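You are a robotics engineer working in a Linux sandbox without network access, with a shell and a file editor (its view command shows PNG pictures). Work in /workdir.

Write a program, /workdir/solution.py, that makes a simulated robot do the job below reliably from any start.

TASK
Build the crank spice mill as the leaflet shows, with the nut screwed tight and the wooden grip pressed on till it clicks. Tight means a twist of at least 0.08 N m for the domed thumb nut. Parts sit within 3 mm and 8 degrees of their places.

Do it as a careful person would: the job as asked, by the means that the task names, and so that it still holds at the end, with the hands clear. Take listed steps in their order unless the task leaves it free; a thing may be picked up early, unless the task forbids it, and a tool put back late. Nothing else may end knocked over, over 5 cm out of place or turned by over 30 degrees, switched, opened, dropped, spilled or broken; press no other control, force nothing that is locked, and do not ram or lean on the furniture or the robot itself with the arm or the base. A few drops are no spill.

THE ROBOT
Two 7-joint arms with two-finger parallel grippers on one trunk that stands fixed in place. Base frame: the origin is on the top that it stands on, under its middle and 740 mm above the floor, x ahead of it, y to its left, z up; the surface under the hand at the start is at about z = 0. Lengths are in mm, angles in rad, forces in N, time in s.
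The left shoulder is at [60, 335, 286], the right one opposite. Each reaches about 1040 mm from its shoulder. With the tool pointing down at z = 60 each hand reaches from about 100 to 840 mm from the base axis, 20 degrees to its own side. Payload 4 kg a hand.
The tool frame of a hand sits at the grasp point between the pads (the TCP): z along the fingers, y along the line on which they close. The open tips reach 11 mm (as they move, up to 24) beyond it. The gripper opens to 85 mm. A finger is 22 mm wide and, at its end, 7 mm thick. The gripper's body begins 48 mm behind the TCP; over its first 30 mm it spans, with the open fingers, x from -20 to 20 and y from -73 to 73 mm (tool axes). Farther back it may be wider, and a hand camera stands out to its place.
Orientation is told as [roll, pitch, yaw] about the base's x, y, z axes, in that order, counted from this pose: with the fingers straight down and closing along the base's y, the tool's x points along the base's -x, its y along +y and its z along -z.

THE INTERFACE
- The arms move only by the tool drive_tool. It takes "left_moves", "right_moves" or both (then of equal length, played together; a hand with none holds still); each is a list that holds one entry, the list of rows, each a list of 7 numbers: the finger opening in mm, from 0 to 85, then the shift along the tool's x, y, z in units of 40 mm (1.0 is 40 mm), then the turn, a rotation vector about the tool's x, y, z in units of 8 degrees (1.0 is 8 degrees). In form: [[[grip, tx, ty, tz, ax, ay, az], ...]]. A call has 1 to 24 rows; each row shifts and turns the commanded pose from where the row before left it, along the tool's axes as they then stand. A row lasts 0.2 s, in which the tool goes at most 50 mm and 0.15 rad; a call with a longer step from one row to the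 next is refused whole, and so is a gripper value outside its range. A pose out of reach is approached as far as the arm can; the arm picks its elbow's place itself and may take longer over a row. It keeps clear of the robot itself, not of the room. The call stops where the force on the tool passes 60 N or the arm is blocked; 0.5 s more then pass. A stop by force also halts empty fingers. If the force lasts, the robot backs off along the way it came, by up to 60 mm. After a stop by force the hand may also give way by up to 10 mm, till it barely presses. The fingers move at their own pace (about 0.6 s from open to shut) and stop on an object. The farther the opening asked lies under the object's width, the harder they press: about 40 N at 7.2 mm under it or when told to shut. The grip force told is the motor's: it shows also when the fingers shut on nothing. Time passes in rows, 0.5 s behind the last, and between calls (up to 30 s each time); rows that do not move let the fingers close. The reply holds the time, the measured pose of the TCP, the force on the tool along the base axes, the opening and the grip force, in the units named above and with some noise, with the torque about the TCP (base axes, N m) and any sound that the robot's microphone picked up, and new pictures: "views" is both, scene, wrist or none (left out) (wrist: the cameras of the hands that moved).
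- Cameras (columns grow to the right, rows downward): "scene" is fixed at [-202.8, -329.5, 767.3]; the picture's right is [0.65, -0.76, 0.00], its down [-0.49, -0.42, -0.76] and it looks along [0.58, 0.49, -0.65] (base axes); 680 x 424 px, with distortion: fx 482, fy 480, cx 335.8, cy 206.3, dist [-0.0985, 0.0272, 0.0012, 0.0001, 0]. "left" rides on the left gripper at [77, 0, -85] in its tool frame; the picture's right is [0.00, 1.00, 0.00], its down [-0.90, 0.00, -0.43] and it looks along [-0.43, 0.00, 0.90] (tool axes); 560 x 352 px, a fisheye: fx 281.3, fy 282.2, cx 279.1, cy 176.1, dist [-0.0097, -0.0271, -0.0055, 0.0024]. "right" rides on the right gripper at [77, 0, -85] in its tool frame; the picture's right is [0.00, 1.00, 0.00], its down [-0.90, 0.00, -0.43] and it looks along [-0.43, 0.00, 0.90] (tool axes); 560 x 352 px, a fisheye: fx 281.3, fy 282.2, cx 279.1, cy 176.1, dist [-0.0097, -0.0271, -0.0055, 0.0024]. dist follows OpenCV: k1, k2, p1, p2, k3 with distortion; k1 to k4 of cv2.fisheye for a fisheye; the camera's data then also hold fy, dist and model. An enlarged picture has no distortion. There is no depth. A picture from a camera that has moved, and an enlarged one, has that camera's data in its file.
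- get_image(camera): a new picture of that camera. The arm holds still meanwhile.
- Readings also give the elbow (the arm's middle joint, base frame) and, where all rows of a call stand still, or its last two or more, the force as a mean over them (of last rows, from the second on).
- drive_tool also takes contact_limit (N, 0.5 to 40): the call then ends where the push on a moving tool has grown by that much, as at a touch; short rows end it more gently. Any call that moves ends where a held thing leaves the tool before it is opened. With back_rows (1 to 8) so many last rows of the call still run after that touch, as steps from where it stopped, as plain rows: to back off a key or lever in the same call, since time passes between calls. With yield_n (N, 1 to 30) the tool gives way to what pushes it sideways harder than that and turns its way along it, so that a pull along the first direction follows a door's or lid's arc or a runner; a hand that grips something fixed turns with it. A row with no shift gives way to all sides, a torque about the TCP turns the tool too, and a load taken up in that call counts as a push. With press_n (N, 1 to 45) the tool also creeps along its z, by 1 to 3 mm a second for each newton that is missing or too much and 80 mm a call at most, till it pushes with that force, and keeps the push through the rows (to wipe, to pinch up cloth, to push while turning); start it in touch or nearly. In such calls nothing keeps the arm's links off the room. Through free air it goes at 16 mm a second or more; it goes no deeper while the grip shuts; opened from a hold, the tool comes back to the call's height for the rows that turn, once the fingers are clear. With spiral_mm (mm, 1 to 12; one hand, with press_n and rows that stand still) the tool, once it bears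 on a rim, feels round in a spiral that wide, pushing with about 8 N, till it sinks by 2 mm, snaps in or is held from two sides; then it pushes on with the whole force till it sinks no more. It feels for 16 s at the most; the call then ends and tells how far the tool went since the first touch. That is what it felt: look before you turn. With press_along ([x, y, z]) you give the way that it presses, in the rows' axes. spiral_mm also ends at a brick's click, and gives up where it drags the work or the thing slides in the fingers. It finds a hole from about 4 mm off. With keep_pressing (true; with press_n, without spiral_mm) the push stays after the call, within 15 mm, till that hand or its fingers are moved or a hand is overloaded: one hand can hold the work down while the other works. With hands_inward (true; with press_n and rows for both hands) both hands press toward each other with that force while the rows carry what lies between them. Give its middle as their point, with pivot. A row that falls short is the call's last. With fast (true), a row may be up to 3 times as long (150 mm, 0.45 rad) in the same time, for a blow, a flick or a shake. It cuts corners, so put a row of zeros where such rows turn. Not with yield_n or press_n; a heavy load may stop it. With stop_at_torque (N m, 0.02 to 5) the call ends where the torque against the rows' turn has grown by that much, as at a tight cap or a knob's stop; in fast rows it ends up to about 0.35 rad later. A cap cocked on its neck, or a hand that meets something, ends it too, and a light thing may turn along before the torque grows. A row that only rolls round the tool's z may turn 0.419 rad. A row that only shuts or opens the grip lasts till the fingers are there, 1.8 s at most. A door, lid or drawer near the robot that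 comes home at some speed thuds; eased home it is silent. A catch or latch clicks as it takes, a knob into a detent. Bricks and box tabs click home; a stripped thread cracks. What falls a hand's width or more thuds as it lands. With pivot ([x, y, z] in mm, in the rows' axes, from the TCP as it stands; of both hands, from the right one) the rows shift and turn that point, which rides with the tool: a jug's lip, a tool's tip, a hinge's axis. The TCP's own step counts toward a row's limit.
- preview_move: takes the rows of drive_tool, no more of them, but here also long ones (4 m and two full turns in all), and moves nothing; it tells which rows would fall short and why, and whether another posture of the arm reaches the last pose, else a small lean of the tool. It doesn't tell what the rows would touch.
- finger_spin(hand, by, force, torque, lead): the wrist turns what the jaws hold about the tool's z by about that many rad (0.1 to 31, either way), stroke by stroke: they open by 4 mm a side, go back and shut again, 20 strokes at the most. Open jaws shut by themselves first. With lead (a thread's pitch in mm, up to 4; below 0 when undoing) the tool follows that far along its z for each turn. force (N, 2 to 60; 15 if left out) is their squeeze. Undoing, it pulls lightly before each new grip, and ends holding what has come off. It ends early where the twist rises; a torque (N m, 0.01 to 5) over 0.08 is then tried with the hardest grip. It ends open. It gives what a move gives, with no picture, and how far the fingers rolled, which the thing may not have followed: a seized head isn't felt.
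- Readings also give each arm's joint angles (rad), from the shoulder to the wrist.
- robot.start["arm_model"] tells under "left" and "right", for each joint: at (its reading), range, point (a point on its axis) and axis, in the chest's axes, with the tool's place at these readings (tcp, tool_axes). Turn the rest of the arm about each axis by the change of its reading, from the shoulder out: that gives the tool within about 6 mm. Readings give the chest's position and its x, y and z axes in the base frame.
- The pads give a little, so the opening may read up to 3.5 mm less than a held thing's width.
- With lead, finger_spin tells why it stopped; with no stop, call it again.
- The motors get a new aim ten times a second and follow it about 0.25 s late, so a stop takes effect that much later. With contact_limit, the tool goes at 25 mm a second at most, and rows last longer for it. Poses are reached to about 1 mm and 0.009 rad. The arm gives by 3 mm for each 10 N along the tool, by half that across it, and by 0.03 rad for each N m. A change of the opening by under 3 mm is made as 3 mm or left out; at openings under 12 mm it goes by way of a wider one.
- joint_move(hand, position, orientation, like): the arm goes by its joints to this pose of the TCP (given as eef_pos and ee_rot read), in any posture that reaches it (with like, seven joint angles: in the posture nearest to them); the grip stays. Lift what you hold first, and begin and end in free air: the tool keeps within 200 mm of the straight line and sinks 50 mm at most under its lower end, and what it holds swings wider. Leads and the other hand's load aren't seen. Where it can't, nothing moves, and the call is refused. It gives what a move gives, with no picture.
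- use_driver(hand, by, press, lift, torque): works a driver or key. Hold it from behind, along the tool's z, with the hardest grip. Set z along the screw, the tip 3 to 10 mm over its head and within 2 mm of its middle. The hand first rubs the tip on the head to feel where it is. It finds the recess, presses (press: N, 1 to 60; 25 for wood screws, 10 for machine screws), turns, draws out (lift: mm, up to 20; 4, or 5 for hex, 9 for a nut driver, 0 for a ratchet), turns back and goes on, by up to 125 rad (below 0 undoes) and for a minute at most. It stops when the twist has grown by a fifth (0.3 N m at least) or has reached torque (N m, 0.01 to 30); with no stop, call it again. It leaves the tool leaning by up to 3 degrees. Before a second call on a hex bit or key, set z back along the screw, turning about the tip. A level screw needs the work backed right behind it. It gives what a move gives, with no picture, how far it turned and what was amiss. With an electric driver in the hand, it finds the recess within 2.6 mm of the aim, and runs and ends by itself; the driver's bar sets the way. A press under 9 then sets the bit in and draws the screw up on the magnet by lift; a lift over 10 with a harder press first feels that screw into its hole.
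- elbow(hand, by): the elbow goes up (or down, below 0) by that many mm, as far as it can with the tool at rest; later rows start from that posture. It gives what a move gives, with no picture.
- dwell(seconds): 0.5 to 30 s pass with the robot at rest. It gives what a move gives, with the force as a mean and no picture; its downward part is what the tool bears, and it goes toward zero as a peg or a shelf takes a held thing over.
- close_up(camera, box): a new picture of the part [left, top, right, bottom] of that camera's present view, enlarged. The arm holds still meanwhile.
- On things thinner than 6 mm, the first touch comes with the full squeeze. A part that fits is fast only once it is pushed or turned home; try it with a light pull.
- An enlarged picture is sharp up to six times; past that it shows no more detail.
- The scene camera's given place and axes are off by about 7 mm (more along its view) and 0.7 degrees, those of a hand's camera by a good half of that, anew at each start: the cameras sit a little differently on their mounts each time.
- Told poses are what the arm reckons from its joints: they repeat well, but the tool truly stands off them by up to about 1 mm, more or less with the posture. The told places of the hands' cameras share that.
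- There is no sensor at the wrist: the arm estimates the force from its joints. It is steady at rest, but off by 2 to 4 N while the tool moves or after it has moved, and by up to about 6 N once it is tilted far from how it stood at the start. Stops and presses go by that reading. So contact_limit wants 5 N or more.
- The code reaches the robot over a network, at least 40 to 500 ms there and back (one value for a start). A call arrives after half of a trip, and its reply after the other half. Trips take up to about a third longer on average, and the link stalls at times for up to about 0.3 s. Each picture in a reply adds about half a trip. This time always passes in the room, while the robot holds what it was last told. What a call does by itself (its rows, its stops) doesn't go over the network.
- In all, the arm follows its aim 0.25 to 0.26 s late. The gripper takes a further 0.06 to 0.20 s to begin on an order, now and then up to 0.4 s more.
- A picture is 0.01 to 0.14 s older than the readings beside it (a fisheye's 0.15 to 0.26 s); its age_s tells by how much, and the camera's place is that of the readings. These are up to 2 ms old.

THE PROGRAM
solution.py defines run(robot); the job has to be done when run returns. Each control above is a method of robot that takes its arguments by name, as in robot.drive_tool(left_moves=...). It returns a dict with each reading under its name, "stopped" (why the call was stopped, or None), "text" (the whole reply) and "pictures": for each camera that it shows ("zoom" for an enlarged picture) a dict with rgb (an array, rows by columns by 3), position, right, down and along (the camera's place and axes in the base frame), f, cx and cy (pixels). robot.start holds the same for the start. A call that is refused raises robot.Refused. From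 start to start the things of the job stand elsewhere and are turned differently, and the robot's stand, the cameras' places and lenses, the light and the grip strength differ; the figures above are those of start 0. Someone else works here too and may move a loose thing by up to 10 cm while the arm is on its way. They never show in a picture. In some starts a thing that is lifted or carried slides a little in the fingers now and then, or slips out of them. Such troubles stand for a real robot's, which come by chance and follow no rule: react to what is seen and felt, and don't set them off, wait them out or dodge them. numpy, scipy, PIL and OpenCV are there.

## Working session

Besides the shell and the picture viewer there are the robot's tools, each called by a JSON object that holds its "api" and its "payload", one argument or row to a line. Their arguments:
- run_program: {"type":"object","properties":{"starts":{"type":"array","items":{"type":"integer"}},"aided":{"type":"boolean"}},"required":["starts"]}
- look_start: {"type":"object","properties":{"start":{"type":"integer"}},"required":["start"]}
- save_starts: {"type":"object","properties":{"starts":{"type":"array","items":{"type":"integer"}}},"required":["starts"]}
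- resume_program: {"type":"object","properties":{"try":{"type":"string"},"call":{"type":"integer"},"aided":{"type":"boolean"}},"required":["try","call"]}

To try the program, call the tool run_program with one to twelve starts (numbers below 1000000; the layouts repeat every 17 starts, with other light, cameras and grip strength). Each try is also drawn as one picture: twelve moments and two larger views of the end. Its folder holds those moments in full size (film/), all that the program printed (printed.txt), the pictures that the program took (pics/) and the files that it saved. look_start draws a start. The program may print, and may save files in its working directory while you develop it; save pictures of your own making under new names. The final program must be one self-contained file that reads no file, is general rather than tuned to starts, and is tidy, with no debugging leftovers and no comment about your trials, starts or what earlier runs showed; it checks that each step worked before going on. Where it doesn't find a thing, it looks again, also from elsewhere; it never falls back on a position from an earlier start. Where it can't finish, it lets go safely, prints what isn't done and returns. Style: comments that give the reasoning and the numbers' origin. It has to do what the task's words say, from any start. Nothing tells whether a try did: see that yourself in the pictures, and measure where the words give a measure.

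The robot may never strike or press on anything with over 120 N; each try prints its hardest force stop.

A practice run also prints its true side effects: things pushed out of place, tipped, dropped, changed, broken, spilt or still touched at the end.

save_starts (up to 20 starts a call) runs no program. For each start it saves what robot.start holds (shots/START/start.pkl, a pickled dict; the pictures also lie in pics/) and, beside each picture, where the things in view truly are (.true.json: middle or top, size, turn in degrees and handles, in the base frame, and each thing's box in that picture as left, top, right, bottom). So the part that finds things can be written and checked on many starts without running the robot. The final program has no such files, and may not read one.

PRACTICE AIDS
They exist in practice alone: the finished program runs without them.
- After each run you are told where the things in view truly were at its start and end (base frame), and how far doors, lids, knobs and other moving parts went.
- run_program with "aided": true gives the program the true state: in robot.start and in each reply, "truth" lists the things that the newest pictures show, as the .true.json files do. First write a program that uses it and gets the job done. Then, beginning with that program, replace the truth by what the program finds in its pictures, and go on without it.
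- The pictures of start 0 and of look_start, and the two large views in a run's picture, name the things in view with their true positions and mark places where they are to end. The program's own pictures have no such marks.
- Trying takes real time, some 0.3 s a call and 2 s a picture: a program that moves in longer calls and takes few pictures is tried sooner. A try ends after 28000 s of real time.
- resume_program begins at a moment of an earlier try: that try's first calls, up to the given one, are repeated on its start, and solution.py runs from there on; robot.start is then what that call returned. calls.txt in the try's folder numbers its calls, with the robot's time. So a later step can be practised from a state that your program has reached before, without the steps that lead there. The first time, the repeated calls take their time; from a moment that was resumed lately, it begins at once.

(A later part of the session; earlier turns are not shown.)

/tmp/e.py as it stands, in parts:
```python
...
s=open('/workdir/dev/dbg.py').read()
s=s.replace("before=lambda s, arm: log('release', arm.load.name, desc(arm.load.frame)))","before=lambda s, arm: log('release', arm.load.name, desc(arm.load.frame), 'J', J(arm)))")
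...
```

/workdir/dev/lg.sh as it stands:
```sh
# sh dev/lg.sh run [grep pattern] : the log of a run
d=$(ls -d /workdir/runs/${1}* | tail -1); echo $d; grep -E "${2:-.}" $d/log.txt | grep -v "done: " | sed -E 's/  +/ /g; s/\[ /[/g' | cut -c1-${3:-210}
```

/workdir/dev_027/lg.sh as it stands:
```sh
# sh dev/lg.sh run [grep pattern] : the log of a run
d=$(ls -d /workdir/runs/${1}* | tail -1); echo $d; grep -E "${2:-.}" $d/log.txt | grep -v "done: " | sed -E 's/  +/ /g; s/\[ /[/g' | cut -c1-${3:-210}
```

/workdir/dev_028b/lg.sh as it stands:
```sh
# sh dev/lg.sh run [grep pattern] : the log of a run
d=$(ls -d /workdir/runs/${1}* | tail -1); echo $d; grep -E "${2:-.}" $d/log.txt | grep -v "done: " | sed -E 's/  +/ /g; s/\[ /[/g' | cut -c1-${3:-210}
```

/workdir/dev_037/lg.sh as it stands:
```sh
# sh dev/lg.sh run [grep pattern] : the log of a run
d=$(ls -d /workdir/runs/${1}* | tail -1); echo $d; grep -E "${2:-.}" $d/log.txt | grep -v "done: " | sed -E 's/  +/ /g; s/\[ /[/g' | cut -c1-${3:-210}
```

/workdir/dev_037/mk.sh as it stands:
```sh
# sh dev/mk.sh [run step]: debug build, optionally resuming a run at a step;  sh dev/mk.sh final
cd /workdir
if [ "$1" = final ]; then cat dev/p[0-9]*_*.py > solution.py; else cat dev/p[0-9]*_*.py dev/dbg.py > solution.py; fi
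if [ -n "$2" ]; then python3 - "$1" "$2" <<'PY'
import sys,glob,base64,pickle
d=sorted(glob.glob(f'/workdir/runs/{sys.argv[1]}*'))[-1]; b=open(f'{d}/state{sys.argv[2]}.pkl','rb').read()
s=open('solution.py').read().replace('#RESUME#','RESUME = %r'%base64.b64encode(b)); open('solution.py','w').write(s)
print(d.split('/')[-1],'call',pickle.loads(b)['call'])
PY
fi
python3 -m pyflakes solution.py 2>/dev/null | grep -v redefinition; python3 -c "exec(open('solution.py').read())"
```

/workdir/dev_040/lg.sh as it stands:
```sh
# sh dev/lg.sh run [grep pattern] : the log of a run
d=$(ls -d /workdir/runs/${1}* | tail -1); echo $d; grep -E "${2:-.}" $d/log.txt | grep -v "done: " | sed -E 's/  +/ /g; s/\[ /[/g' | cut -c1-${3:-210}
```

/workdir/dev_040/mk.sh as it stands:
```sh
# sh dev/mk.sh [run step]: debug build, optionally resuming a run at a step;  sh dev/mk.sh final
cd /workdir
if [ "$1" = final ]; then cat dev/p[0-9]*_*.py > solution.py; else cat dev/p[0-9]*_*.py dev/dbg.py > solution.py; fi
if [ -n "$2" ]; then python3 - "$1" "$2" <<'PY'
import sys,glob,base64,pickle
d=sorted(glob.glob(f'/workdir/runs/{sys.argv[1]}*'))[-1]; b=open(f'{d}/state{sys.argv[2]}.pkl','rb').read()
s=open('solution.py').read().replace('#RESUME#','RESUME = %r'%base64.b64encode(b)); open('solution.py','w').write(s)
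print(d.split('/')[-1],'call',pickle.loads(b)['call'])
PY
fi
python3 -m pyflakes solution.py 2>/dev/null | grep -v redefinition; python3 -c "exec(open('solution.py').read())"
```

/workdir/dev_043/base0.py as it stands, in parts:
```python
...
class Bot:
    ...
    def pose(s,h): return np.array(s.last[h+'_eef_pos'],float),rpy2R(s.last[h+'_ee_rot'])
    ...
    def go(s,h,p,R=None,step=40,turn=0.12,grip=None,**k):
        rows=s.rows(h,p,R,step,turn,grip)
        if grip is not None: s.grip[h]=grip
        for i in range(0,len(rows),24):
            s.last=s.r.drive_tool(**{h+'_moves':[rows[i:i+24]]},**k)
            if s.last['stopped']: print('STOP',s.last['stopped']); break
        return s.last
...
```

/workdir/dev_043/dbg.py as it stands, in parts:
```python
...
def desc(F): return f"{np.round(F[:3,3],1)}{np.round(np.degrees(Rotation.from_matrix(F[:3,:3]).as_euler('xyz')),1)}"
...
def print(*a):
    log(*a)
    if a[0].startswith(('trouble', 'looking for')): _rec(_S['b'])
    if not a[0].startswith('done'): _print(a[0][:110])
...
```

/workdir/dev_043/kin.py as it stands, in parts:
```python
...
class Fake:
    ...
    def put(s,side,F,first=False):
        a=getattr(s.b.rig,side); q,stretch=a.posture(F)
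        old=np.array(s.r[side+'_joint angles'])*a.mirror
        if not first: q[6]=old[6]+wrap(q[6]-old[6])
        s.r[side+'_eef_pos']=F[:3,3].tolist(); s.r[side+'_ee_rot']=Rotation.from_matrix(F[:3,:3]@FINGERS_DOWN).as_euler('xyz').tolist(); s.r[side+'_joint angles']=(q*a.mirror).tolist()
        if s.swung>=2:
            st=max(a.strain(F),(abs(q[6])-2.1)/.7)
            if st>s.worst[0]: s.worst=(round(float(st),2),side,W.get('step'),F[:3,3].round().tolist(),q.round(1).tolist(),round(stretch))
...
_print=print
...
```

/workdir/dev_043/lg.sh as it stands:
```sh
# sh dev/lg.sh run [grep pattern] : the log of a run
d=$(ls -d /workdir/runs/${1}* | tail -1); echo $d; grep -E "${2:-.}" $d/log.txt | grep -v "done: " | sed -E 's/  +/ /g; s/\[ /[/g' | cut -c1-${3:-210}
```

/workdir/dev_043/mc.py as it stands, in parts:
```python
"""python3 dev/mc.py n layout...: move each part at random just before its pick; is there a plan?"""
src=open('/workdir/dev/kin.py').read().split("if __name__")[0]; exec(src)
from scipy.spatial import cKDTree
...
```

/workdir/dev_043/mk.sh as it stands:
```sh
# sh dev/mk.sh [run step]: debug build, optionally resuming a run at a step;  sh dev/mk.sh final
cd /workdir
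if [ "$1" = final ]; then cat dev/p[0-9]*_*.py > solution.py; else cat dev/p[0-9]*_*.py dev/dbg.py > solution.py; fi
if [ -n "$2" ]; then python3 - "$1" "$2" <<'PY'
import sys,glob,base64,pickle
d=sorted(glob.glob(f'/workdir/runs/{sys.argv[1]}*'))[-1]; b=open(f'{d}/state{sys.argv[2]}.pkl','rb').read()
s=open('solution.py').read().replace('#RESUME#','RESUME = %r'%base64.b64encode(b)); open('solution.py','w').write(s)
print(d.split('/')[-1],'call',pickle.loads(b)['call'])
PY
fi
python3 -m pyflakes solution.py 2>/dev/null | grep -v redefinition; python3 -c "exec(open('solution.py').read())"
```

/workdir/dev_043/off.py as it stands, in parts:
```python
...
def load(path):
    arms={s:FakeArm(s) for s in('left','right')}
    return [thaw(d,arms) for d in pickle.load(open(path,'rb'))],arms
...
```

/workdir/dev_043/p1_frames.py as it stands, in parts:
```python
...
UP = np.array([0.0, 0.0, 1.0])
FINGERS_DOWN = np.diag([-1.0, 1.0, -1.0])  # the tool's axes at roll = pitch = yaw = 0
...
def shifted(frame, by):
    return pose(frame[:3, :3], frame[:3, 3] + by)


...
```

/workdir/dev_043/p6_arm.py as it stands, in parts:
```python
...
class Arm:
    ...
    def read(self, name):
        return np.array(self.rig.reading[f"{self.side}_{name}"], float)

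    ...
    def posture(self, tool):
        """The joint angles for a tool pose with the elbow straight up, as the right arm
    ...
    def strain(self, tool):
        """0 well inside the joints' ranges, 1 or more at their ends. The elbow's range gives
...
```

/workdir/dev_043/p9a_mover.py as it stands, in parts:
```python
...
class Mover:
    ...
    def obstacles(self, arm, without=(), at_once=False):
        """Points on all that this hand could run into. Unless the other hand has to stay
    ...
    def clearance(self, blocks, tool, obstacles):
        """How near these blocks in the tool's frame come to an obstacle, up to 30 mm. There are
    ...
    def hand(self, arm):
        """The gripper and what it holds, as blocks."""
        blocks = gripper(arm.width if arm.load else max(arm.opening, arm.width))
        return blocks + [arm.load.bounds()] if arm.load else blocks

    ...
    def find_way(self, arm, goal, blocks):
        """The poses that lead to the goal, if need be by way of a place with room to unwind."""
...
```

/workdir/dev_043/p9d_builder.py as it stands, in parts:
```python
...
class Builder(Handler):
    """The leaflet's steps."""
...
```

```bash
cd /workdir; sh dev/lg.sh 044_start130 'mount' 150; sh dev/lg.sh 044_start130 . 200 | awk '/STEP 3/,/STEP 4/' | cut -c1-200; for s in 132 135; do sh dev/lg.sh 044_start$s 'mount' 150;  sh dev/lg.sh 044_start$s . 200 | awk '/STEP 3/,/STEP 5/' | cut -c1-200; done
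```

```text
/workdir/runs/044_start130
[70 v35 146s] mount left [3.2 0.1 3.2][-0.2 -0.1 -0.1]
[70 v35 146s] mount right [-0.6 0.9 -4.9][-0.2 0.2 -0.3]
[204 v62 433s] STEP 3 real 388s
[210 v64 450s] inspect left ring burr True [0.6 0.61] [200. 387.5 4. ][0. 0. 0.] TRUE d[-1. -0.5 0. ] yaw -97 tilt 0
[210 v64 450s] grasp ring burr left cost 0.45 [203.9 388.6 47.5][180. 25.8 15. ] open 67 strain 0.32
[216 v66 459s] held ring burr w 51.1 [0.68] [200.3 386.5 4.5][0.4 -0.1 -0.1] J [0.2 0.6 -0.2 2.4 0.1 0.6 -0.2] TRUE d[0. 1.2 0.2] yaw -97 tilt 0
[220 v67 467s] check ring burr 0.68 TRUE d[0.9 1.1 -0.2] yaw -111 tilt 0
[221 v68 467s] entry [0.39] [393.7 90.7 0. ][0. 0. -89.7] TRUE d[-0.7 0.3 -0. ] yaw -90 tilt 0
[228 v68 478s] lower True [392.9 91. 85.3][-0.2 0.2 -15. ] F [-1.7 0.3 -1.5]
[229 v68 479s] lower True [393.8 91.2 85. ][-0.1 -0. -15. ] F [0.1 0.5 -1.3]
[230 v68 481s] lower True [392.7 89.8 82.3][-0.4 0.2 -15.2] F [-0.7 -0.1 -2.3]
[231 v68 482s] trouble: the ring burr catches 14.3 mm over its seat
[231 v68 482s] at sink < put_on < stack < attempt [('left', '[398. 91.4 139.3][179.7 25.9 -0.4]', 50.8), ('right', '[384. -395.2 245.3][-179.9 0.1 -11.2]', 85.2)]
[231 v68 482s] load ring burr [393.4 90.8 95.8][-0.3 0. -15.3] TRUE d[2.6 2.1 0.2] yaw -107 tilt 14
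[239 v70 498s] inspect right body True [0.62 0.64] [392.8 91.8 0. ][0. 0. -90.2] TRUE d[0.2 0.2 0. ] yaw -90 tilt 0
[244 v71 512s] check ring burr 0.62 SLID [4.1 2.4 0.2][6.5 -13. -0.3] TRUE d[1.5 1.1 0.2] yaw -106 tilt 15
[245 v72 512s] entry [0.53] [393.9 91.6 0. ][0. 0. -89.8] TRUE d[-0.9 0.4 0. ] yaw -90 tilt 0
[248 v72 518s] lower True [393.3 91.6 85.8][0.2 -0. -15.2] F [-0.4 1.2 0.3]
[249 v72 519s] lower True [393.6 92.1 85.6][0.2 -0. -15.2] F [-1. 0.6 -0.1]
[250 v72 521s] lower True [393.4 92.1 85.5][0.1 -0.1 -15.1] F [-0.9 0.2 -0.1]
[251 v72 522s] trouble: the ring burr catches 17.5 mm over its seat
[251 v72 522s] at sink < put_on < stack < attempt [('left', '[404.5 92.9 138.6][176.4 39.9 -2.5]', 50.8), ('right', '[382.7 -394.7 245.1][180. -0.1 -11.6]', 85.2)]
[251 v72 522s] load ring burr [394. 91.8 96.6][0.1 -0.1 -15.1] TRUE d[2.1 1.2 0.4] yaw -107 tilt 2
[254 v73 527s] check ring burr 0.47 SLID [4.8 2.6 0.3][6.9 -14.6 -0.5] TRUE d[0.8 2.2 -0.3] yaw -62 tilt 2
[256 v73 532s] lower False [211. 60.7 -0.2][-0.1 -0. 30.3] F [-0.7 0.5 0.3]
[256 v73 532s] release ring burr [211. 60.7 -0.2][-0.1 -0. 30.3] J [-0.2 0.8 0.2 2.3 1. 0.6 0.1]
[264 v75 546s] inspect left body True [0.58 0.47] [393.1 91. 0. ][0. 0. -90.] TRUE d[-0.1 1. -0. ] yaw -90 tilt 0
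[268 v77 565s] inspect left ring burr True [0.66 0.65] [211.5 62.6 0. ][0. 0. 30.] TRUE d[0.5 0.4 0. ] yaw -62 tilt 0
[268 v77 565s] grasp ring burr left cost 0.0 [211.5 62.6 40.8][180. 0. 15.] open 67 strain 0.0
[279 v79 590s] held ring burr w 50.4 [0.73] [211.2 61.7 0.8][0.3 0.1 30.1] J [-1.1 0.5 0. 2.3 0. 0.3 1.3] TRUE d[1.4 1.8 0.8] yaw -62 tilt 0
[282 v80 597s] check ring burr 0.73 TRUE d[1.1 0.2 0.6] yaw -107 tilt 0
[283 v81 597s] entry [0.54] [393. 91.6 0. ][0. 0. -89.9] TRUE d[-0. 0.4 -0. ] yaw -90 tilt 0
[290 v81 611s] lower False [393.4 91.4 67.5][0. 0.1 -14.8] F [0.3 -0.4 -0.5]
[290 v81 611s] release ring burr [393.4 91.4 67.5][0. 0.1 -14.8] J [-0.5 0.5 0.1 1.9 -0.1 0.7 0.2]
[292 v81 614s] STEP 4 real 608s
/workdir/runs/044_start132
[72 v35 145s] mount left [3.2 1.1 1.5][-0.2 -0. -0.6]
[72 v35 145s] mount right [-4. -0.8 0.1][-0.7 0. -0.9]
[185 v55 396s] STEP 3 real 358s
[190 v57 412s] inspect left ring burr True [0.62 0.61] [282.2 243.4 4. ][0. 0. 0.] TRUE d[-0.2 0.6 0. ] yaw 43 tilt 0
[190 v57 412s] grasp ring burr left cost 0.25 [283.3 241.4 46.9][180. 14.3 -60. ] open 67 strain 0.0
[196 v59 424s] held ring burr w 50.7 [0.64] [282.1 243.1 4. ][0.1 0. 0. ] J [-0.7 0.5 -0.3 2.3 0. 0.5 -0.6] TRUE d[-0.2 0.1 -0.1] yaw 43 tilt 0
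[200 v60 431s] check ring burr 0.66 TRUE d[0.4 0.2 0. ] yaw 58 tilt 0
[201 v61 431s] entry [0.47] [402.5 -113.1 0. ][0. 0. -90.3] TRUE d[0.5 0.1 -0. ] yaw -91 tilt 0
[208 v61 444s] lower True [402.5 -112.9 68. ][0.5 -0. 15. ] F [-0.8 0.6 -0.7]
[208 v61 444s] release ring burr [402.5 -112.9 68. ][0.5 -0. 15. ] J [-1. 1. -0.3 1. 0.2 1.5 -0. ]
[210 v61 447s] STEP 4 real 420s
[217 v64 456s] inspect left spindle True [0.65] [431.6 87.4 5. ][0. 0. -5.] TRUE d[0.4 0.6 -0.3] yaw -96 tilt 0
[217 v64 456s] grasp spindle left cost 0.0 [431.6 87.4 155.6][-180. 0. 85.] open 20.9 strain 0.0
[230 v66 477s] held spindle w 6.0 [0.61] [430.4 86.5 4.1][-0.1 0.2 -5.2] J [-1. 0.5 -0.6 1.8 0.3 0.9 1.7] TRUE d[1.3 0.9 -0.3] yaw -96 tilt 0
[234 v67 487s] check spindle 0.57 TRUE d[0.6 -0. 0.2] yaw 135 tilt 0
[235 v68 487s] entry [0.46] [402.2 -112.5 0. ][0. 0. -90.4] TRUE d[0.8 -0.5 -0. ] yaw -91 tilt 0
[240 v68 496s] lower False [401.7 -113.2 64.1][-0. -0. -134.7] F [-1.3 2. 0.5]
[246 v68 505s] lower True [403. -113.7 51.6][0.5 0.1 -135.2] F [-1. -0.2 1.7]
[246 v68 505s] release spindle [403. -113.7 51.6][0.5 0.1 -135.2] J [-0.9 0.7 -0. 1.2 0. 1.2 0.1]
/workdir/runs/044_start135
[66 v33 112s] mount left [1. 1.5 -5.5][-0. 0.2 -0.6]
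[66 v33 112s] mount right [1.2 0.1 0.8][-0.2 0.4 0.4]
[197 v55 432s] STEP 3 real 371s
[202 v57 449s] inspect left ring burr True [0.67 0.65] [198.9 200.2 4. ][0. 0. 0.] TRUE d[0.1 0.8 0. ] yaw 59 tilt 0
[202 v57 449s] grasp ring burr left cost 0.45 [199.9 196.3 47.5][180. 25.8 -75. ] open 67 strain 0.0
[210 v59 466s] held ring burr w 50.3 [0.7] [198.7 200.4 4.5][0. -0.2 -0. ] J [-1.1 0.6 -0.2 2.3 -0.1 0.7 -0.3] TRUE d[0.5 -1.1 -0.1] yaw 60 tilt 0
[215 v60 475s] check ring burr 0.68 TRUE d[1.2 0.4 -0.2] yaw 135 tilt 0
[216 v61 475s] entry [0.38] [404.1 -91.2 0. ][0. 0. -89.7] TRUE d[-0.1 0.2 -0. ] yaw -90 tilt 0
[221 v61 486s] lower False [403.6 -91.4 67.9][0. 0. 75.] F [-0.9 -0.3 3.9]
[221 v61 486s] release ring burr [403.6 -91.4 67.9][0. 0. 75.] J [-0.8 1. -0.2 1. 0.5 1.5 0.6]
[223 v61 488s] STEP 4 real 442s
[230 v64 497s] inspect left spindle True [0.67] [421.2 106.3 5. ][0. 0. -2.4] TRUE d[-0.2 0.7 -0.3] yaw -88 tilt 0
[230 v64 497s] grasp spindle left cost 0.0 [421.2 106.3 155.6][180. 0. -2.4] open 20.9 strain 0.0
[237 v66 505s] held spindle w 6.1 [0.65] [421.6 106.9 4.8][0.4 -0.3 -2.4] J [-0.8 0.5 -0.3 1.8 0.2 0.9 0.3] TRUE d[0.6 0.6 -0.4] yaw -91 tilt 0
[240 v67 510s] check spindle 0.63 TRUE d[0.3 -0.3 -0.1] yaw -134 tilt 1
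[241 v68 510s] entry [0.55] [404.7 -91.5 0. ][0. 0. -89.9] TRUE d[-0.7 0.5 -0. ] yaw -90 tilt 0
[245 v68 518s] lower False [404.3 -90.9 63.7][0.2 0.3 -45. ] F [0.1 0.7 -0.4]
[251 v68 527s] lower True [406.5 -91.3 51.8][0.5 -0.2 -45. ] F [-0.2 -0.3 1. ]
[251 v68 527s] release spindle [406.5 -91.3 51.8][0.5 -0.2 -45. ] J [-1. 0.6 -0.1 1.3 0.1 1.2 0. ]
```

View /workdir/runs/043_start132/film.png

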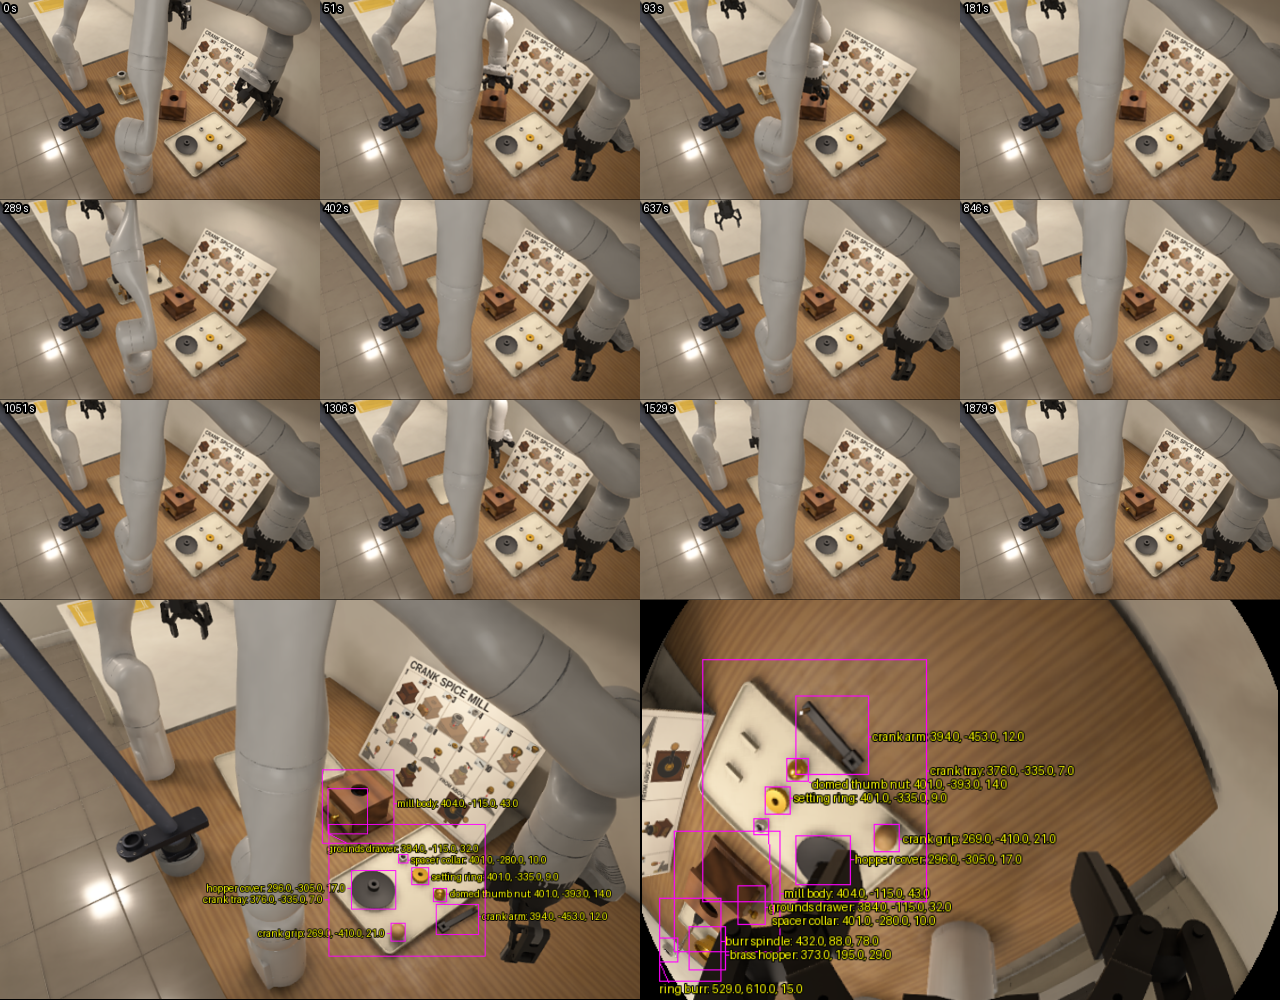

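```bash
cd /workdir; grep -n "" runs/043_start132/calls.txt | sed -n '186,262p' | awk '{printf "%s %s %s | ", $1,$2,$4}' | sed -E 's/[0-9]+://g; s/drive_tool/d/g'; echo; ls runs/043_start132/pics | grep png | awk -F_ '$1>200 && $1<300' | tr '\n' ' '; cat dev/mont.py
```

```text
186 384.0 d | 187 386.9 d | 188 387.0 close_up | 189 389.2 d | 190 389.3 close_up | 191 393.0 d | 192 395.6 d | 193 401.3 d | 194 402.4 d | 195 407.8 d | 196 407.9 close_up | 197 415.6 d | 198 419.4 d | 199 419.6 close_up | 200 421.6 d | 201 421.7 close_up | 202 427.1 d | 203 427.2 close_up | 204 428.3 d | 205 429.4 d | 206 431.2 d | 207 432.9 d | 208 433.1 close_up | 209 434.6 d | 210 438.8 d | 211 441.0 d | 212 441.1 close_up | 213 441.8 close_up | 214 444.3 d | 215 445.4 d | 216 446.4 d | 217 447.4 d | 218 448.5 d | 219 449.5 d | 220 451.7 d | 221 453.1 d | 222 454.6 d | 223 455.7 d | 224 457.5 d | 225 458.6 d | 226 464.9 d | 227 466.5 d | 228 468.6 d | 229 469.6 d | 230 471.7 d | 231 474.5 d | 232 477.0 d | 233 477.1 close_up | 234 479.3 d | 235 479.4 close_up | 236 487.8 d | 237 490.5 d | 238 493.6 d | 239 494.8 elbow | 240 494.9 close_up | 241 496.9 d | 242 497.1 close_up | 243 501.6 d | 244 503.7 elbow | 245 503.8 close_up | 246 512.3 d | 247 516.1 d | 248 516.3 get_image | 249 520.9 d | 250 521.0 get_image | 251 525.1 d | 252 528.6 d | 253 528.7 get_image | 254 533.7 d | 255 533.9 get_image | 256 539.5 d | 257 541.3 elbow | 258 541.4 get_image | 259 546.4 d | 260 546.5 get_image | 261 551.5 d | 262 551.7 close_up | 
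204_zoom.png 222_zoom.png 224_zoom.png 231_zoom.png 234_zoom.png 236_zoom.png 239_zoom.png 244_zoom.png 248_zoom.png 249_zoom.png 271_zoom.png 273_zoom.png 278_zoom.png 280_zoom.png 284_zoom.png 287_left.png 289_left.png 292_left.png 295_left.png 298_left.png import sys,cv2,numpy as np,os
def mont(files,out,cols=3,size=450,label=True):
    ims=[]
    for f in files:
        im=cv2.imread(f) if isinstance(f,str) else f
        s=size/im.shape[1]; im=cv2.resize(im,None,fx=s,fy=s,interpolation=cv2.INTER_AREA if s<1 else cv2.INTER_CUBIC)
        if label and isinstance(f,str): cv2.putText(im,'/'.join(f.split('/')[-3:] if label==2 else f.split('/')[-1:])[:-4],(4,16),0,.5,(0,0,255),1)
        ims.append(im)
    h=max(i.shape[0] for i in ims)
    ims=[np.pad(i,((0,h-i.shape[0]),(0,size-i.shape[1]),(0,0))) for i in ims]
    while len(ims)%cols: ims.append(ims[0]*0)
    cv2.imwrite(out,np.vstack([np.hstack(ims[i:i+cols]) for i in range(0,len(ims),cols)]))
if __name__=='__main__': mont(sys.argv[4:],sys.argv[1],int(sys.argv[2]),int(sys.argv[3]))
```

```bash
cd /workdir; P=runs/043_start132/pics; python3 dev/mont.py /tmp/a.png 4 330 $P/239_zoom.png $P/244_zoom.png $P/248_zoom.png $P/249_zoom.png $P/271_zoom.png $P/278_zoom.png $P/284_zoom.png $P/287_left.png; python3 - <<'E'
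import json,glob,numpy as np
P='/workdir/runs/043_start132/pics/'
for n in ('239_zoom','244_zoom','248_zoom','249_zoom','271_zoom','278_zoom','284_zoom','287_left'):
    j=json.load(open(P+n+'.json')); print(n,np.round(j['position']),np.round(j['along'],2))
# pictures that should show the ring
for f in sorted(glob.glob(P+'*_left.json')):
    j=json.load(open(f)); d=np.array([529,610,15])-j['position']; a=np.arccos(d@j['along']/np.linalg.norm(d))
    if a<0.75: print(f[-14:],np.round(j['position']),round(a,2),round(np.linalg.norm(d)))
E
```

```text
239_zoom [334. 157. 126.] [-0.31  0.56 -0.77]
244_zoom [332. 160. 110.] [-0.32  0.56 -0.77]
248_zoom [ 452. -160.  203.] [-0.45  0.46 -0.77]
249_zoom [ 452. -160.  203.] [-0.45  0.46 -0.77]
271_zoom [ 437. -100.  280.] [-0.36 -0.23 -0.9 ]
278_zoom [392. 538. 190.] [-0.21 -0.38 -0.9 ]
284_zoom [315. 563. 189.] [ 0.34 -0.28 -0.9 ]
287_left [453. 498. 335.] [-0.41  0.12 -0.9 ]
/287_left.json [453. 498. 335.] 0.68 348
/289_left.json [399. 583. 334.] 0.71 346
/292_left.json [423. 226. 336.] 0.68 511
/298_left.json [559. 152. 336.] 0.58 560
/343_left.json [462.  45. 336.] 0.65 653
/355_left.json [176. -65. 336.] 0.73 827
/458_left.json [461.  45. 336.] 0.65 654
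/463_left.json [177. -65. 336.] 0.73 826
/502_left.json [423. 226. 336.] 0.68 511
/573_left.json [558. 153. 336.] 0.58 559
/641_left.json [461.  45. 337.] 0.65 654
/646_left.json [176. -64. 337.] 0.73 826
/669_left.json [424. 226. 336.] 0.68 511
/720_left.json [558. 152. 335.] 0.58 560
```

View /tmp/a.png

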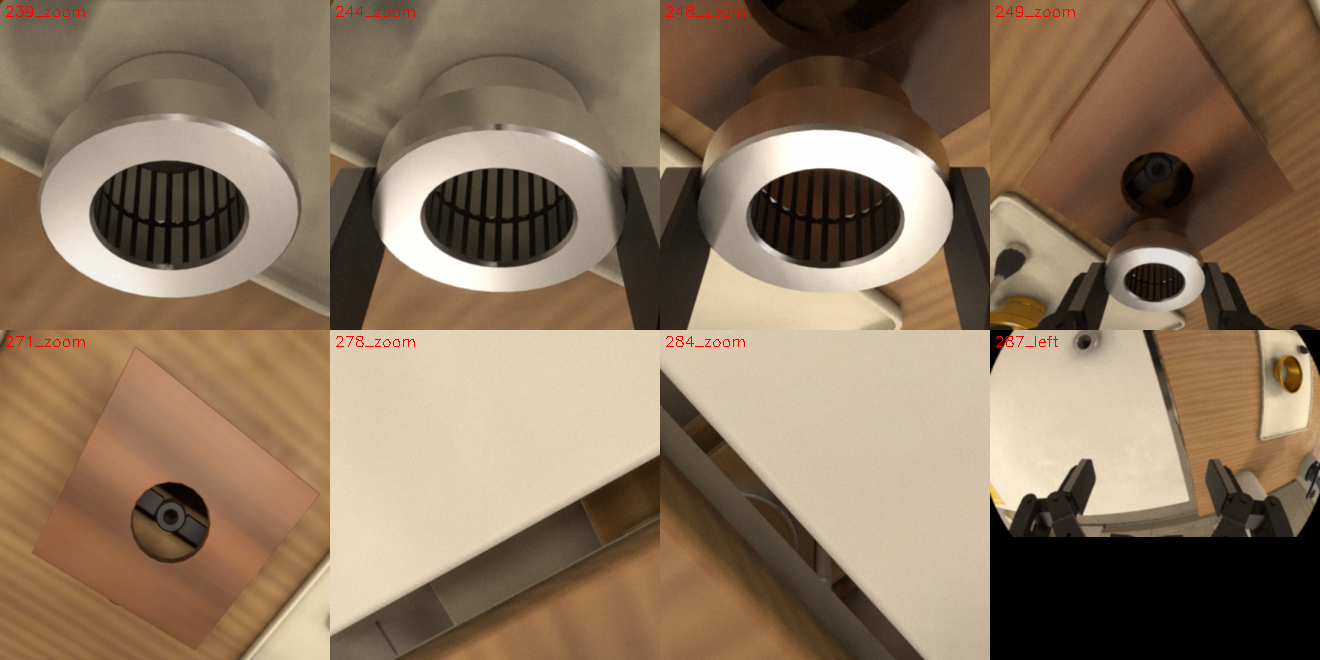

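```bash
cd /workdir; cp solution.py /tmp/dbg_sol.py; cat > solution.py <<'E'
def run(robot):
    print({k: v for k, v in robot.start.items() if k.startswith("left_")})
E
python3 - <<'E'
import json,numpy as np
P='/workdir/runs/043_start130/pics/'
for n in ('247_zoom','269_zoom','270_zoom'):
    j=json.load(open(P+n+'.json')); print(n,np.round(j['position']),np.round(j['along'],2))
E
python3 dev/mont.py /tmp/a.png 4 330 runs/043_start130/pics/{247,248,269,270}_zoom.png
```

```text
247_zoom [472.  91. 182.] [-0.78 -0.   -0.62]
269_zoom [472.  93. 182.] [-0.78 -0.   -0.62]
270_zoom [472.  93. 182.] [-0.78 -0.   -0.62]
```

{"api": "resume_program", "payload": {
  "try": "043_start130",
  "call": 242,
  "aided": true
}}

```text
start 130: the program ran to its end; ended at 507 s after 0 calls; force stops 0; side effects: sm burr is still touched; picture: runs/045_start130/film.png
truly, at the start (base frame, mm): mill body middle [371.0, 91.0, 43.0], turned 79.0 degrees; grounds drawer middle [196.0, 282.0, 24.0], turned -97.0 degrees; ring burr middle [199.0, 387.0, 19.0], turned -97.0 degrees; burr spindle middle [375.0, 260.0, 78.0], turned -97.0 degrees; brass hopper middle [318.0, 367.0, 29.0], turned -97.0 degrees; hopper cover middle [234.0, -135.0, 17.0], turned -166.0 degrees; spacer collar middle [351.0, -130.0, 10.0], turned -90.0 degrees; setting ring middle [351.0, -185.0, 9.0], turned -90.0 degrees; crank arm middle [366.0, -70.0, 12.0], turned -5.0 degrees; domed thumb nut middle [351.0, -243.0, 14.0], turned -90.0 degrees; crank grip middle [156.0, -237.0, 17.0], turned 105.0 degrees; burr tray middle [282.0, 321.0, 8.0], turned -97.0 degrees; leaflet middle [586.0, 40.0, 133.0], turned -90.0 degrees; crank tray middle [326.0, -185.0, 7.0], turned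 -90.0 degrees
truly, at the end (base frame, mm): mill body middle [395.0, 91.0, 43.0], turned -90.0 degrees; grounds drawer middle [375.0, 91.0, 32.0], turned -90.0 degrees; ring burr middle [398.0, 92.0, 191.0], turned -108.0 degrees; burr spindle middle [375.0, 260.0, 78.0], turned -97.0 degrees; brass hopper middle [318.0, 367.0, 29.0], turned -97.0 degrees; hopper cover middle [234.0, -135.0, 17.0], turned -166.0 degrees; spacer collar middle [351.0, -130.0, 10.0], turned -90.0 degrees; setting ring middle [351.0, -185.0, 9.0], turned -90.0 degrees; crank arm middle [366.0, -70.0, 12.0], turned -5.0 degrees; domed thumb nut middle [351.0, -243.0, 14.0], turned -90.0 degrees; crank grip middle [156.0, -237.0, 17.0], turned 105.0 degrees; leaflet middle [586.0, 40.0, 133.0], turned -90.0 degrees; crank tray middle [326.0, -185.0, 7.0], turned -90.0 degrees; burr tray middle [282.0, 321.0, 8.0], turned -97.0 degrees
{'left_eef_pos': [407.0, 92.0, 217.2], 'left_ee_rot': [0.045, -0.796, 3.11], 'left_force': [-0.3, 0.8, -1.2], 'left_wrist_torque': [0.02, -0.03, 0.21], 'left_grip_width': 50.8, 'left_grasp_force': 26.0, 'left_joint angles': [0.328, 0.883, -0.124, 1.087, -0.251, 1.894, -0.421], 'left_elbow': [369.1, 229.8, 554.0]}
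```

View /tmp/a.png

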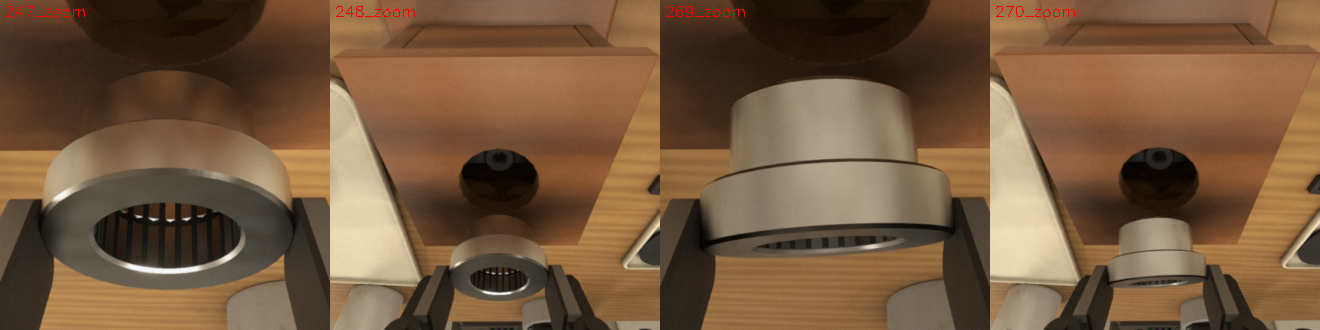

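```bash
cd /workdir; sh dev/mk.sh final; cat dev/kin.py | head -70
```

```text
"""kinematic dry run: python3 dev/kin.py layout... ; vision is replaced by the truth"""
exec(open('/workdir/dev/off.py').read())
from layouts import truths
import re, traceback, warnings; warnings.simplefilter("ignore")
W={}
class Refused(Exception): pass
class Fake:
    Refused=Refused
    def __init__(s,st):
        s.start=st; s.r={k:v for k,v in st.items() if k!='pictures'}; s.r['text']=''; s.t=0; s.n=0; s.worst=(0,''); s.stop={'left':0,'right':0}; s.notes=[]
    def put(s,side,F,first=False):
        a=getattr(s.b.rig,side); q,stretch=a.posture(F)
        old=np.array(s.r[side+'_joint angles'])*a.mirror
        if not first: q[6]=old[6]+wrap(q[6]-old[6])
        s.r[side+'_eef_pos']=F[:3,3].tolist(); s.r[side+'_ee_rot']=Rotation.from_matrix(F[:3,:3]@FINGERS_DOWN).as_euler('xyz').tolist(); s.r[side+'_joint angles']=(q*a.mirror).tolist()
        if s.swung>=2:
            st=max(a.strain(F),(abs(q[6])-2.1)/.7)
            if st>s.worst[0]: s.worst=(round(float(st),2),side,W.get('step'),F[:3,3].round().tolist(),q.round(1).tolist(),round(stretch))
    swung=0
    def reply(s,**k): s.n+=1; return dict(s.r,stopped=None,time=s.t,pictures={})|k
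    def drive_tool(s,**k):
        for side in('left','right'):
            if side+'_moves' in k:
                F=pose(Rotation.from_euler('xyz',s.r[side+'_ee_rot']).as_matrix()@FINGERS_DOWN,s.r[side+'_eef_pos'])
                for row in k[side+'_moves'][0]:
                    F=F@pose(turn(np.array(row[4:])*ROW_RAD),np.array(row[1:4])*ROW_MM); s.put(side,F); s.t+=.2
                    s.r[side+'_grip_width']=max(row[0],s.stop[side]) if row[0]<s.r[side+'_grip_width']+.01 else row[0]
                    if row[0]>s.stop[side]+3: pass
        s.t+=.9
        return s.reply(text='heard: snap')
    def joint_move(s,hand,position,orientation,like):
        s.put(hand,pose(Rotation.from_euler('xyz',orientation).as_matrix()@FINGERS_DOWN,position),True); s.swung+=1; return s.reply()
    def elbow(s,**k): return s.reply()
    def finger_spin(s,hand,**k): s.r[hand+'_grip_width']=31; return s.reply(stopped='torque',**{'fingers rolled':3})
class V:
    def __init__(s,arm): s.arm=arm; s.tool=arm.pose; s.camera=arm.pose@arm.mount
Arm.snap=lambda s:V(s); Arm.zoom=lambda s,p:V(s)
def fit(shape,frame,views,*a,**k): return Fit(frame,[.7]*max(3,len(views)),[100]*max(3,len(views)))
colours_fit=lambda *a:True
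class Chart:
    def __init__(s,*a): pass
Bench.sightings=lambda s,n,c:[Fit(W['T'][n],[.7],[1])]
Finder.first_sight=lambda s:W['T']['body']
_sm=Finder.shows_mouth
def shows_mouth(s,frame):
    middle=carry(frame,[0,-50,30]); s.look(None,middle,60,190,heading(frame[:3,1]),0.7)
    return abs(wrap(heading(frame[:3,0])-heading((s.body if s.site is not None else W['T']['body'])[:3,0])))<.5
Finder.shows_mouth=shows_mouth
_g=Handler.grasp
def grasp(s,name,arm,g,o):
    s.rig.robot.stop[arm.side]=g.width; _g(s,name,arm,g,o); s.rig.robot.stop[arm.side]=g.width
    tool=arm.pose; W['picks'].append(f"{name[:4]}:{arm.side[0]}"+(f"{np.arccos(-tool[2,2].clip(-1,1)):.1f}" if tool[2,2]>-.94 else ''))
Handler.grasp=grasp
_r=Handler.release
def release(s,arm): s.rig.robot.stop[arm.side]=0; _r(s,arm)
Handler.release=release
def lower(s,arm,by,step=2.5):
    z=arm.load.frame[2,3]; n=arm.load.name; near=np.hypot(*(arm.load.frame-s.body)[:2,3])<(90 if n=='grip' else 10)
    floor=SEATS[n] if n in SEATS and near else 12 if n=='drawer' and by<2 else s.bench.floor(arm.load.frame[:3,3])
    arm.drive(shifted(arm.aim,-min(by,z-floor)*UP)); return True
Handler.lower=lower
_sd=Builder.sight_drawer
def sight_drawer(s):
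    F=s.places['drawer']; _sd(s); s.places['drawer']=s.body@DRAWER_HOME if W.get('pushed') else F
    return 0 if W.get('pushed') else 43
Builder.sight_drawer=sight_drawer
_pd=Builder.push_drawer; _ld=Builder.level_drawer
def level_drawer(s,*a):
    s.rig.robot.stop={'left':KNOB_WIDTH,'right':KNOB_WIDTH}; _ld(s,*a); s.rig.robot.stop={'left':0,'right':0}
def push_drawer(s,out): _pd(s,out); W['pushed']=1
```

```bash
cd /workdir; export OMP_NUM_THREADS=1; cat > /tmp/nfw.py <<'E'
src=open('/workdir/dev/kin.py').read().split("if __name__")[0]; exec(src)
st=pickle.load(open('/workdir/runs/044_start130/state3.pkl','rb')); r=Fake(pickle.load(open('/workdir/shots/11/start.pkl','rb'))); s=r.b=Builder(r)
s.places.update(st['places']); s.built+=st['built']; s.site=st['site']; s.middle=st['middle']; s.parks={a:st['arms'][a.side]['park'] for a in s.rig.arms}
L,R=s.rig.arms
F=pose(Rotation.from_euler('xyz',[0.045,-0.796,3.11]).as_matrix()@FINGERS_DOWN,[407,92,217.2])
r.put('left',F,True); r.put('right',s.parks[R],True); s.rig.reading=r.r; L.aim=F; R.aim=s.parks[R]; L.opening=62; r.r['left_grip_width']=62
_print('leaflet',desc(s.places['leaflet']),'strain',L.strain(F),L.posture(F))
b=s.hand(L); ob=s.obstacles(L,at_once=True)
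for dz in (0,-20,-40,-80): _print(dz,s.clearance(b,shifted(F,dz*UP),ob),L.strain(shifted(F,dz*UP)))
for dx in (0,-5,-10,-20):
    s.places['leaflet']=shifted(st['places']['leaflet'],[dx,0,0])
    try: w=s.find_way(L,s.parks[L],b); _print(dx,len(w))
    except Trouble as t: _print(dx,t)
E
python3 /tmp/nfw.py
```

```text
leaflet [489.59  40.42  -0.  ] [  0.     0.   -89.77] strain 0.7810040865842505 (array([-0.39,  0.88,  0.  ,  1.09,  0.31,  1.91,  0.36]), np.float64(631.4201722933796))
0 -11.271873182907711 0.7810040865842505
-20 -11.271873182907711 0.6736874122496372
-40 -11.271873182907711 0.5703565699980756
-80 -11.271873182907711 0.3758436490903566
0 the left hand has no free way
-5 the left hand has no free way
-10 the left hand has no free way
-20 the left hand has no free way
```

```bash
cd /workdir; sed -n '215,285p' runs/043_start135/calls.txt | awk '{printf "%s %s %s | ", $1,$2,$4}' | sed -E 's/drive_tool/d/g'; echo; python3 - <<'E'
import json,glob,numpy as np
P='/workdir/runs/043_start135/pics/'
for f in sorted(glob.glob(P+'*.json')):
    n=int(f.split('/')[-1].split('_')[0])
    if 245<n<335:
        j=json.load(open(f)); print(f[-14:],np.round(j['position']),np.round(j['along'],2))
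E
```

```text
215 470.2 d | 216 470.4 close_up | 217 471.5 d | 218 473.9 d | 219 474.9 d | 220 475.9 d | 221 476.9 d | 222 477.9 d | 223 478.9 d | 224 480.1 d | 225 480.3 close_up | 226 481.8 d | 227 485.4 d | 228 485.5 close_up | 229 486.1 close_up | 230 487.6 d | 231 488.7 d | 232 489.7 d | 233 490.7 d | 234 491.7 d | 235 494.0 d | 236 495.4 d | 237 496.6 d | 238 497.8 d | 239 501.4 d | 240 505.4 d | 241 508.1 d | 242 510.8 d | 243 513.4 d | 244 513.5 close_up | 245 515.6 d | 246 515.7 close_up | 247 519.7 d | 248 522.5 d | 249 526.5 d | 250 531.3 d | 251 531.4 close_up | 252 532.0 close_up | 253 533.5 d | 254 534.5 d | 255 535.6 d | 256 536.7 d | 257 537.7 d | 258 538.8 d | 259 542.6 d | 260 543.6 d | 261 544.6 d | 262 545.6 d | 263 546.6 d | 264 547.6 d | 265 551.2 d | 266 552.2 d | 267 553.6 d | 268 558.8 d | 269 561.0 d | 270 561.1 close_up | 271 563.0 d | 272 563.1 close_up | 273 567.9 d | 274 568.0 close_up | 275 569.1 d | 276 570.1 d | 277 571.1 d | 278 572.1 d | 279 573.1 d | 280 575.9 d | 281 577.0 d | 282 578.0 d | 283 579.0 d | 284 580.0 d | 285 581.0 d | 
/246_zoom.json [424.  77. 287.] [ 0.    0.43 -0.9 ]
/248_zoom.json [424.  -7. 288.] [-0.    0.43 -0.9 ]
/250_zoom.json [423.  36. 268.] [-0.    0.43 -0.9 ]
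/253_zoom.json [426.  30. 272.] [-0.02  0.43 -0.9 ]
/263_zoom.json [426.  32. 242.] [-0.02  0.42 -0.9 ]
/266_zoom.json [ 437. -125.  351.] [-0.3   0.29 -0.91]
/267_zoom.json [ 437. -125.  351.] [-0.29  0.29 -0.91]
/283_zoom.json [431. -68. 281.] [-0.35 -0.25 -0.9 ]
/285_zoom.json [507. -14. 281.] [-0.35 -0.25 -0.9 ]
/290_zoom.json [ 438. -122.  363.] [-0.3   0.28 -0.91]
/291_zoom.json [ 438. -122.  363.] [-0.3   0.28 -0.91]
/310_zoom.json [375. 196. 217.] [-0.4   0.17 -0.9 ]
/313_zoom.json [445. 167. 217.] [-0.4   0.17 -0.9 ]
/315_zoom.json [452. 254. 168.] [-0.51 -0.11 -0.86]
/328_zoom.json [448. 242. 132.] [-0.51 -0.1  -0.85]
/331_zoom.json [501. -51. 336.] [-0.51 -0.11 -0.85]
/332_zoom.json [501. -51. 336.] [-0.51 -0.11 -0.85]
```

```bash
cd /workdir; cat > solution.py <<'E'
def run(robot):
    print(robot.start["text"][:1500])
E
python3 dev/mont.py /tmp/a.png 4 330 runs/043_start135/pics/{263,266,267,290}_zoom.png
```

```text
(no output)
```

{"api": "resume_program", "payload": {
  "try": "043_start135",
  "call": 240,
  "aided": true
}}

```text
start 135: the program ran to its end; ended at 506 s after 0 calls; force stops 0; side effects: sm spindle is still touched; picture: runs/046_start135/film.png
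truly, at the start (base frame, mm): mill body middle [314.0, -89.0, 43.0], turned 131.0 degrees; grounds drawer middle [242.0, 101.0, 24.0], turned -88.0 degrees; ring burr middle [199.0, 201.0, 19.0], turned 59.0 degrees; burr spindle middle [421.0, 107.0, 78.0], turned -88.0 degrees; brass hopper middle [348.0, 205.0, 29.0], turned -88.0 degrees; hopper cover middle [206.0, -343.0, 17.0], turned -84.0 degrees; spacer collar middle [308.0, -306.0, 10.0], turned -84.0 degrees; setting ring middle [314.0, -361.0, 9.0], turned -84.0 degrees; crank arm middle [379.0, -384.0, 25.0], turned 124.0 degrees; domed thumb nut middle [320.0, -418.0, 14.0], turned -84.0 degrees; crank grip middle [169.0, -429.0, 21.0], turned -69.0 degrees; leaflet middle [595.0, -131.0, 133.0], turned -90.0 degrees; burr tray middle [320.0, 154.0, 8.0], turned -88.0 degrees; crank tray middle [289.0, -364.0, 7.0], turned -84.0 degrees
truly, at the end (base frame, mm): mill body middle [402.0, -89.0, 43.0], turned -89.0 degrees; grounds drawer middle [382.0, -90.0, 32.0], turned -89.0 degrees; ring burr middle [402.0, -89.0, 83.0], turned 30.0 degrees; burr spindle middle [458.0, 397.0, 171.0], turned 12.0 degrees; brass hopper middle [348.0, 205.0, 29.0], turned -88.0 degrees; hopper cover middle [206.0, -343.0, 17.0], turned -84.0 degrees; spacer collar middle [308.0, -306.0, 10.0], turned -84.0 degrees; setting ring middle [314.0, -361.0, 9.0], turned -84.0 degrees; crank arm middle [379.0, -384.0, 25.0], turned 124.0 degrees; domed thumb nut middle [320.0, -418.0, 14.0], turned -84.0 degrees; crank grip middle [169.0, -429.0, 21.0], turned -69.0 degrees; crank tray middle [289.0, -364.0, 7.0], turned -84.0 degrees; burr tray middle [320.0, 154.0, 8.0], turned -88.0 degrees
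time: 505.4
left_eef_pos: [460.1, 396.8, 263.9]
left_ee_rot: [0.0, 0.004, -2.937]
left_force: [0.6, -1.0, -0.7]
left_wrist_torque: [0.23, 0.05, -0.02]
left_grip_width: 4.4
left_grasp_force: 40.6
left_joint angles: [0.204, 0.283, 0.487, 1.696, -0.141, 1.194, 0.113]
left_elbow: [178.9, 311.9, 689.0]
right_eef_pos: [296.0, -559.4, 245.3]
right_ee_rot: [0.0, 0.0, 2.37]
right_force: [0.4, 0.6, -2.2]
right_wrist_torque: [-0.09, 0.28, 0.02]
right_grip_width: 84.7
right_grasp_force: 0.1
right_joint angles: [-0.391, 0.122, 0.433, 1.951, -0.058, 1.08, 0.075]
right_elbow: [108.0, -355.9, 702.9]
left joints allow a turn about the tool's z of: [3.142, -4.189]
chest position: [-0.1, -0.1, 285.8]
chest axes: [[1.0, 0.0, 0.0], [0.0, 1.0, 0.0], [0.0, 0.0, 1.0]]
stops so far: 1
```

View /tmp/a.png

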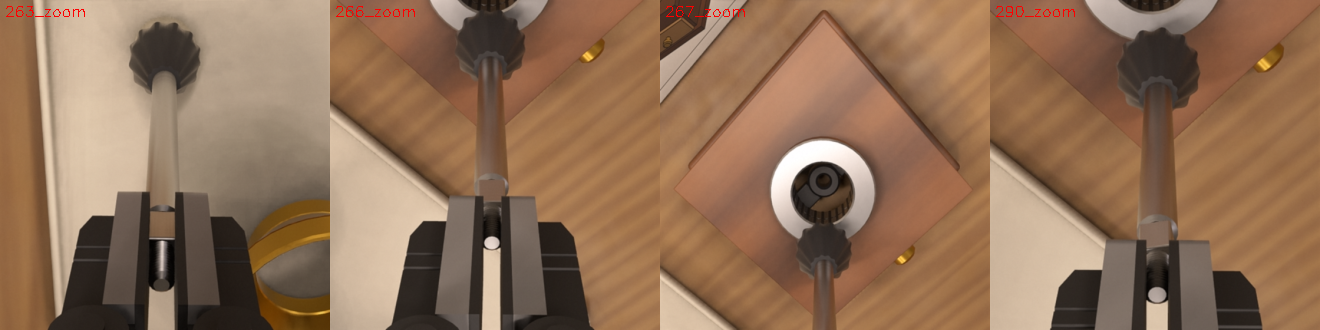

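```bash
cd /workdir; cat > solution.py <<'E'
def run(robot):
    print(robot.start["stopped"], [k for k in robot.start if not k.startswith(("left_", "right_"))])
    robot.get_image(camera="scene"); robot.get_image(camera="right")
    r = robot.preview_move(left_moves=[[[0, 0, 2, 0, 0, 0, 0]]]); print(r["text"][:300])
E
```

```text
(no output)
```

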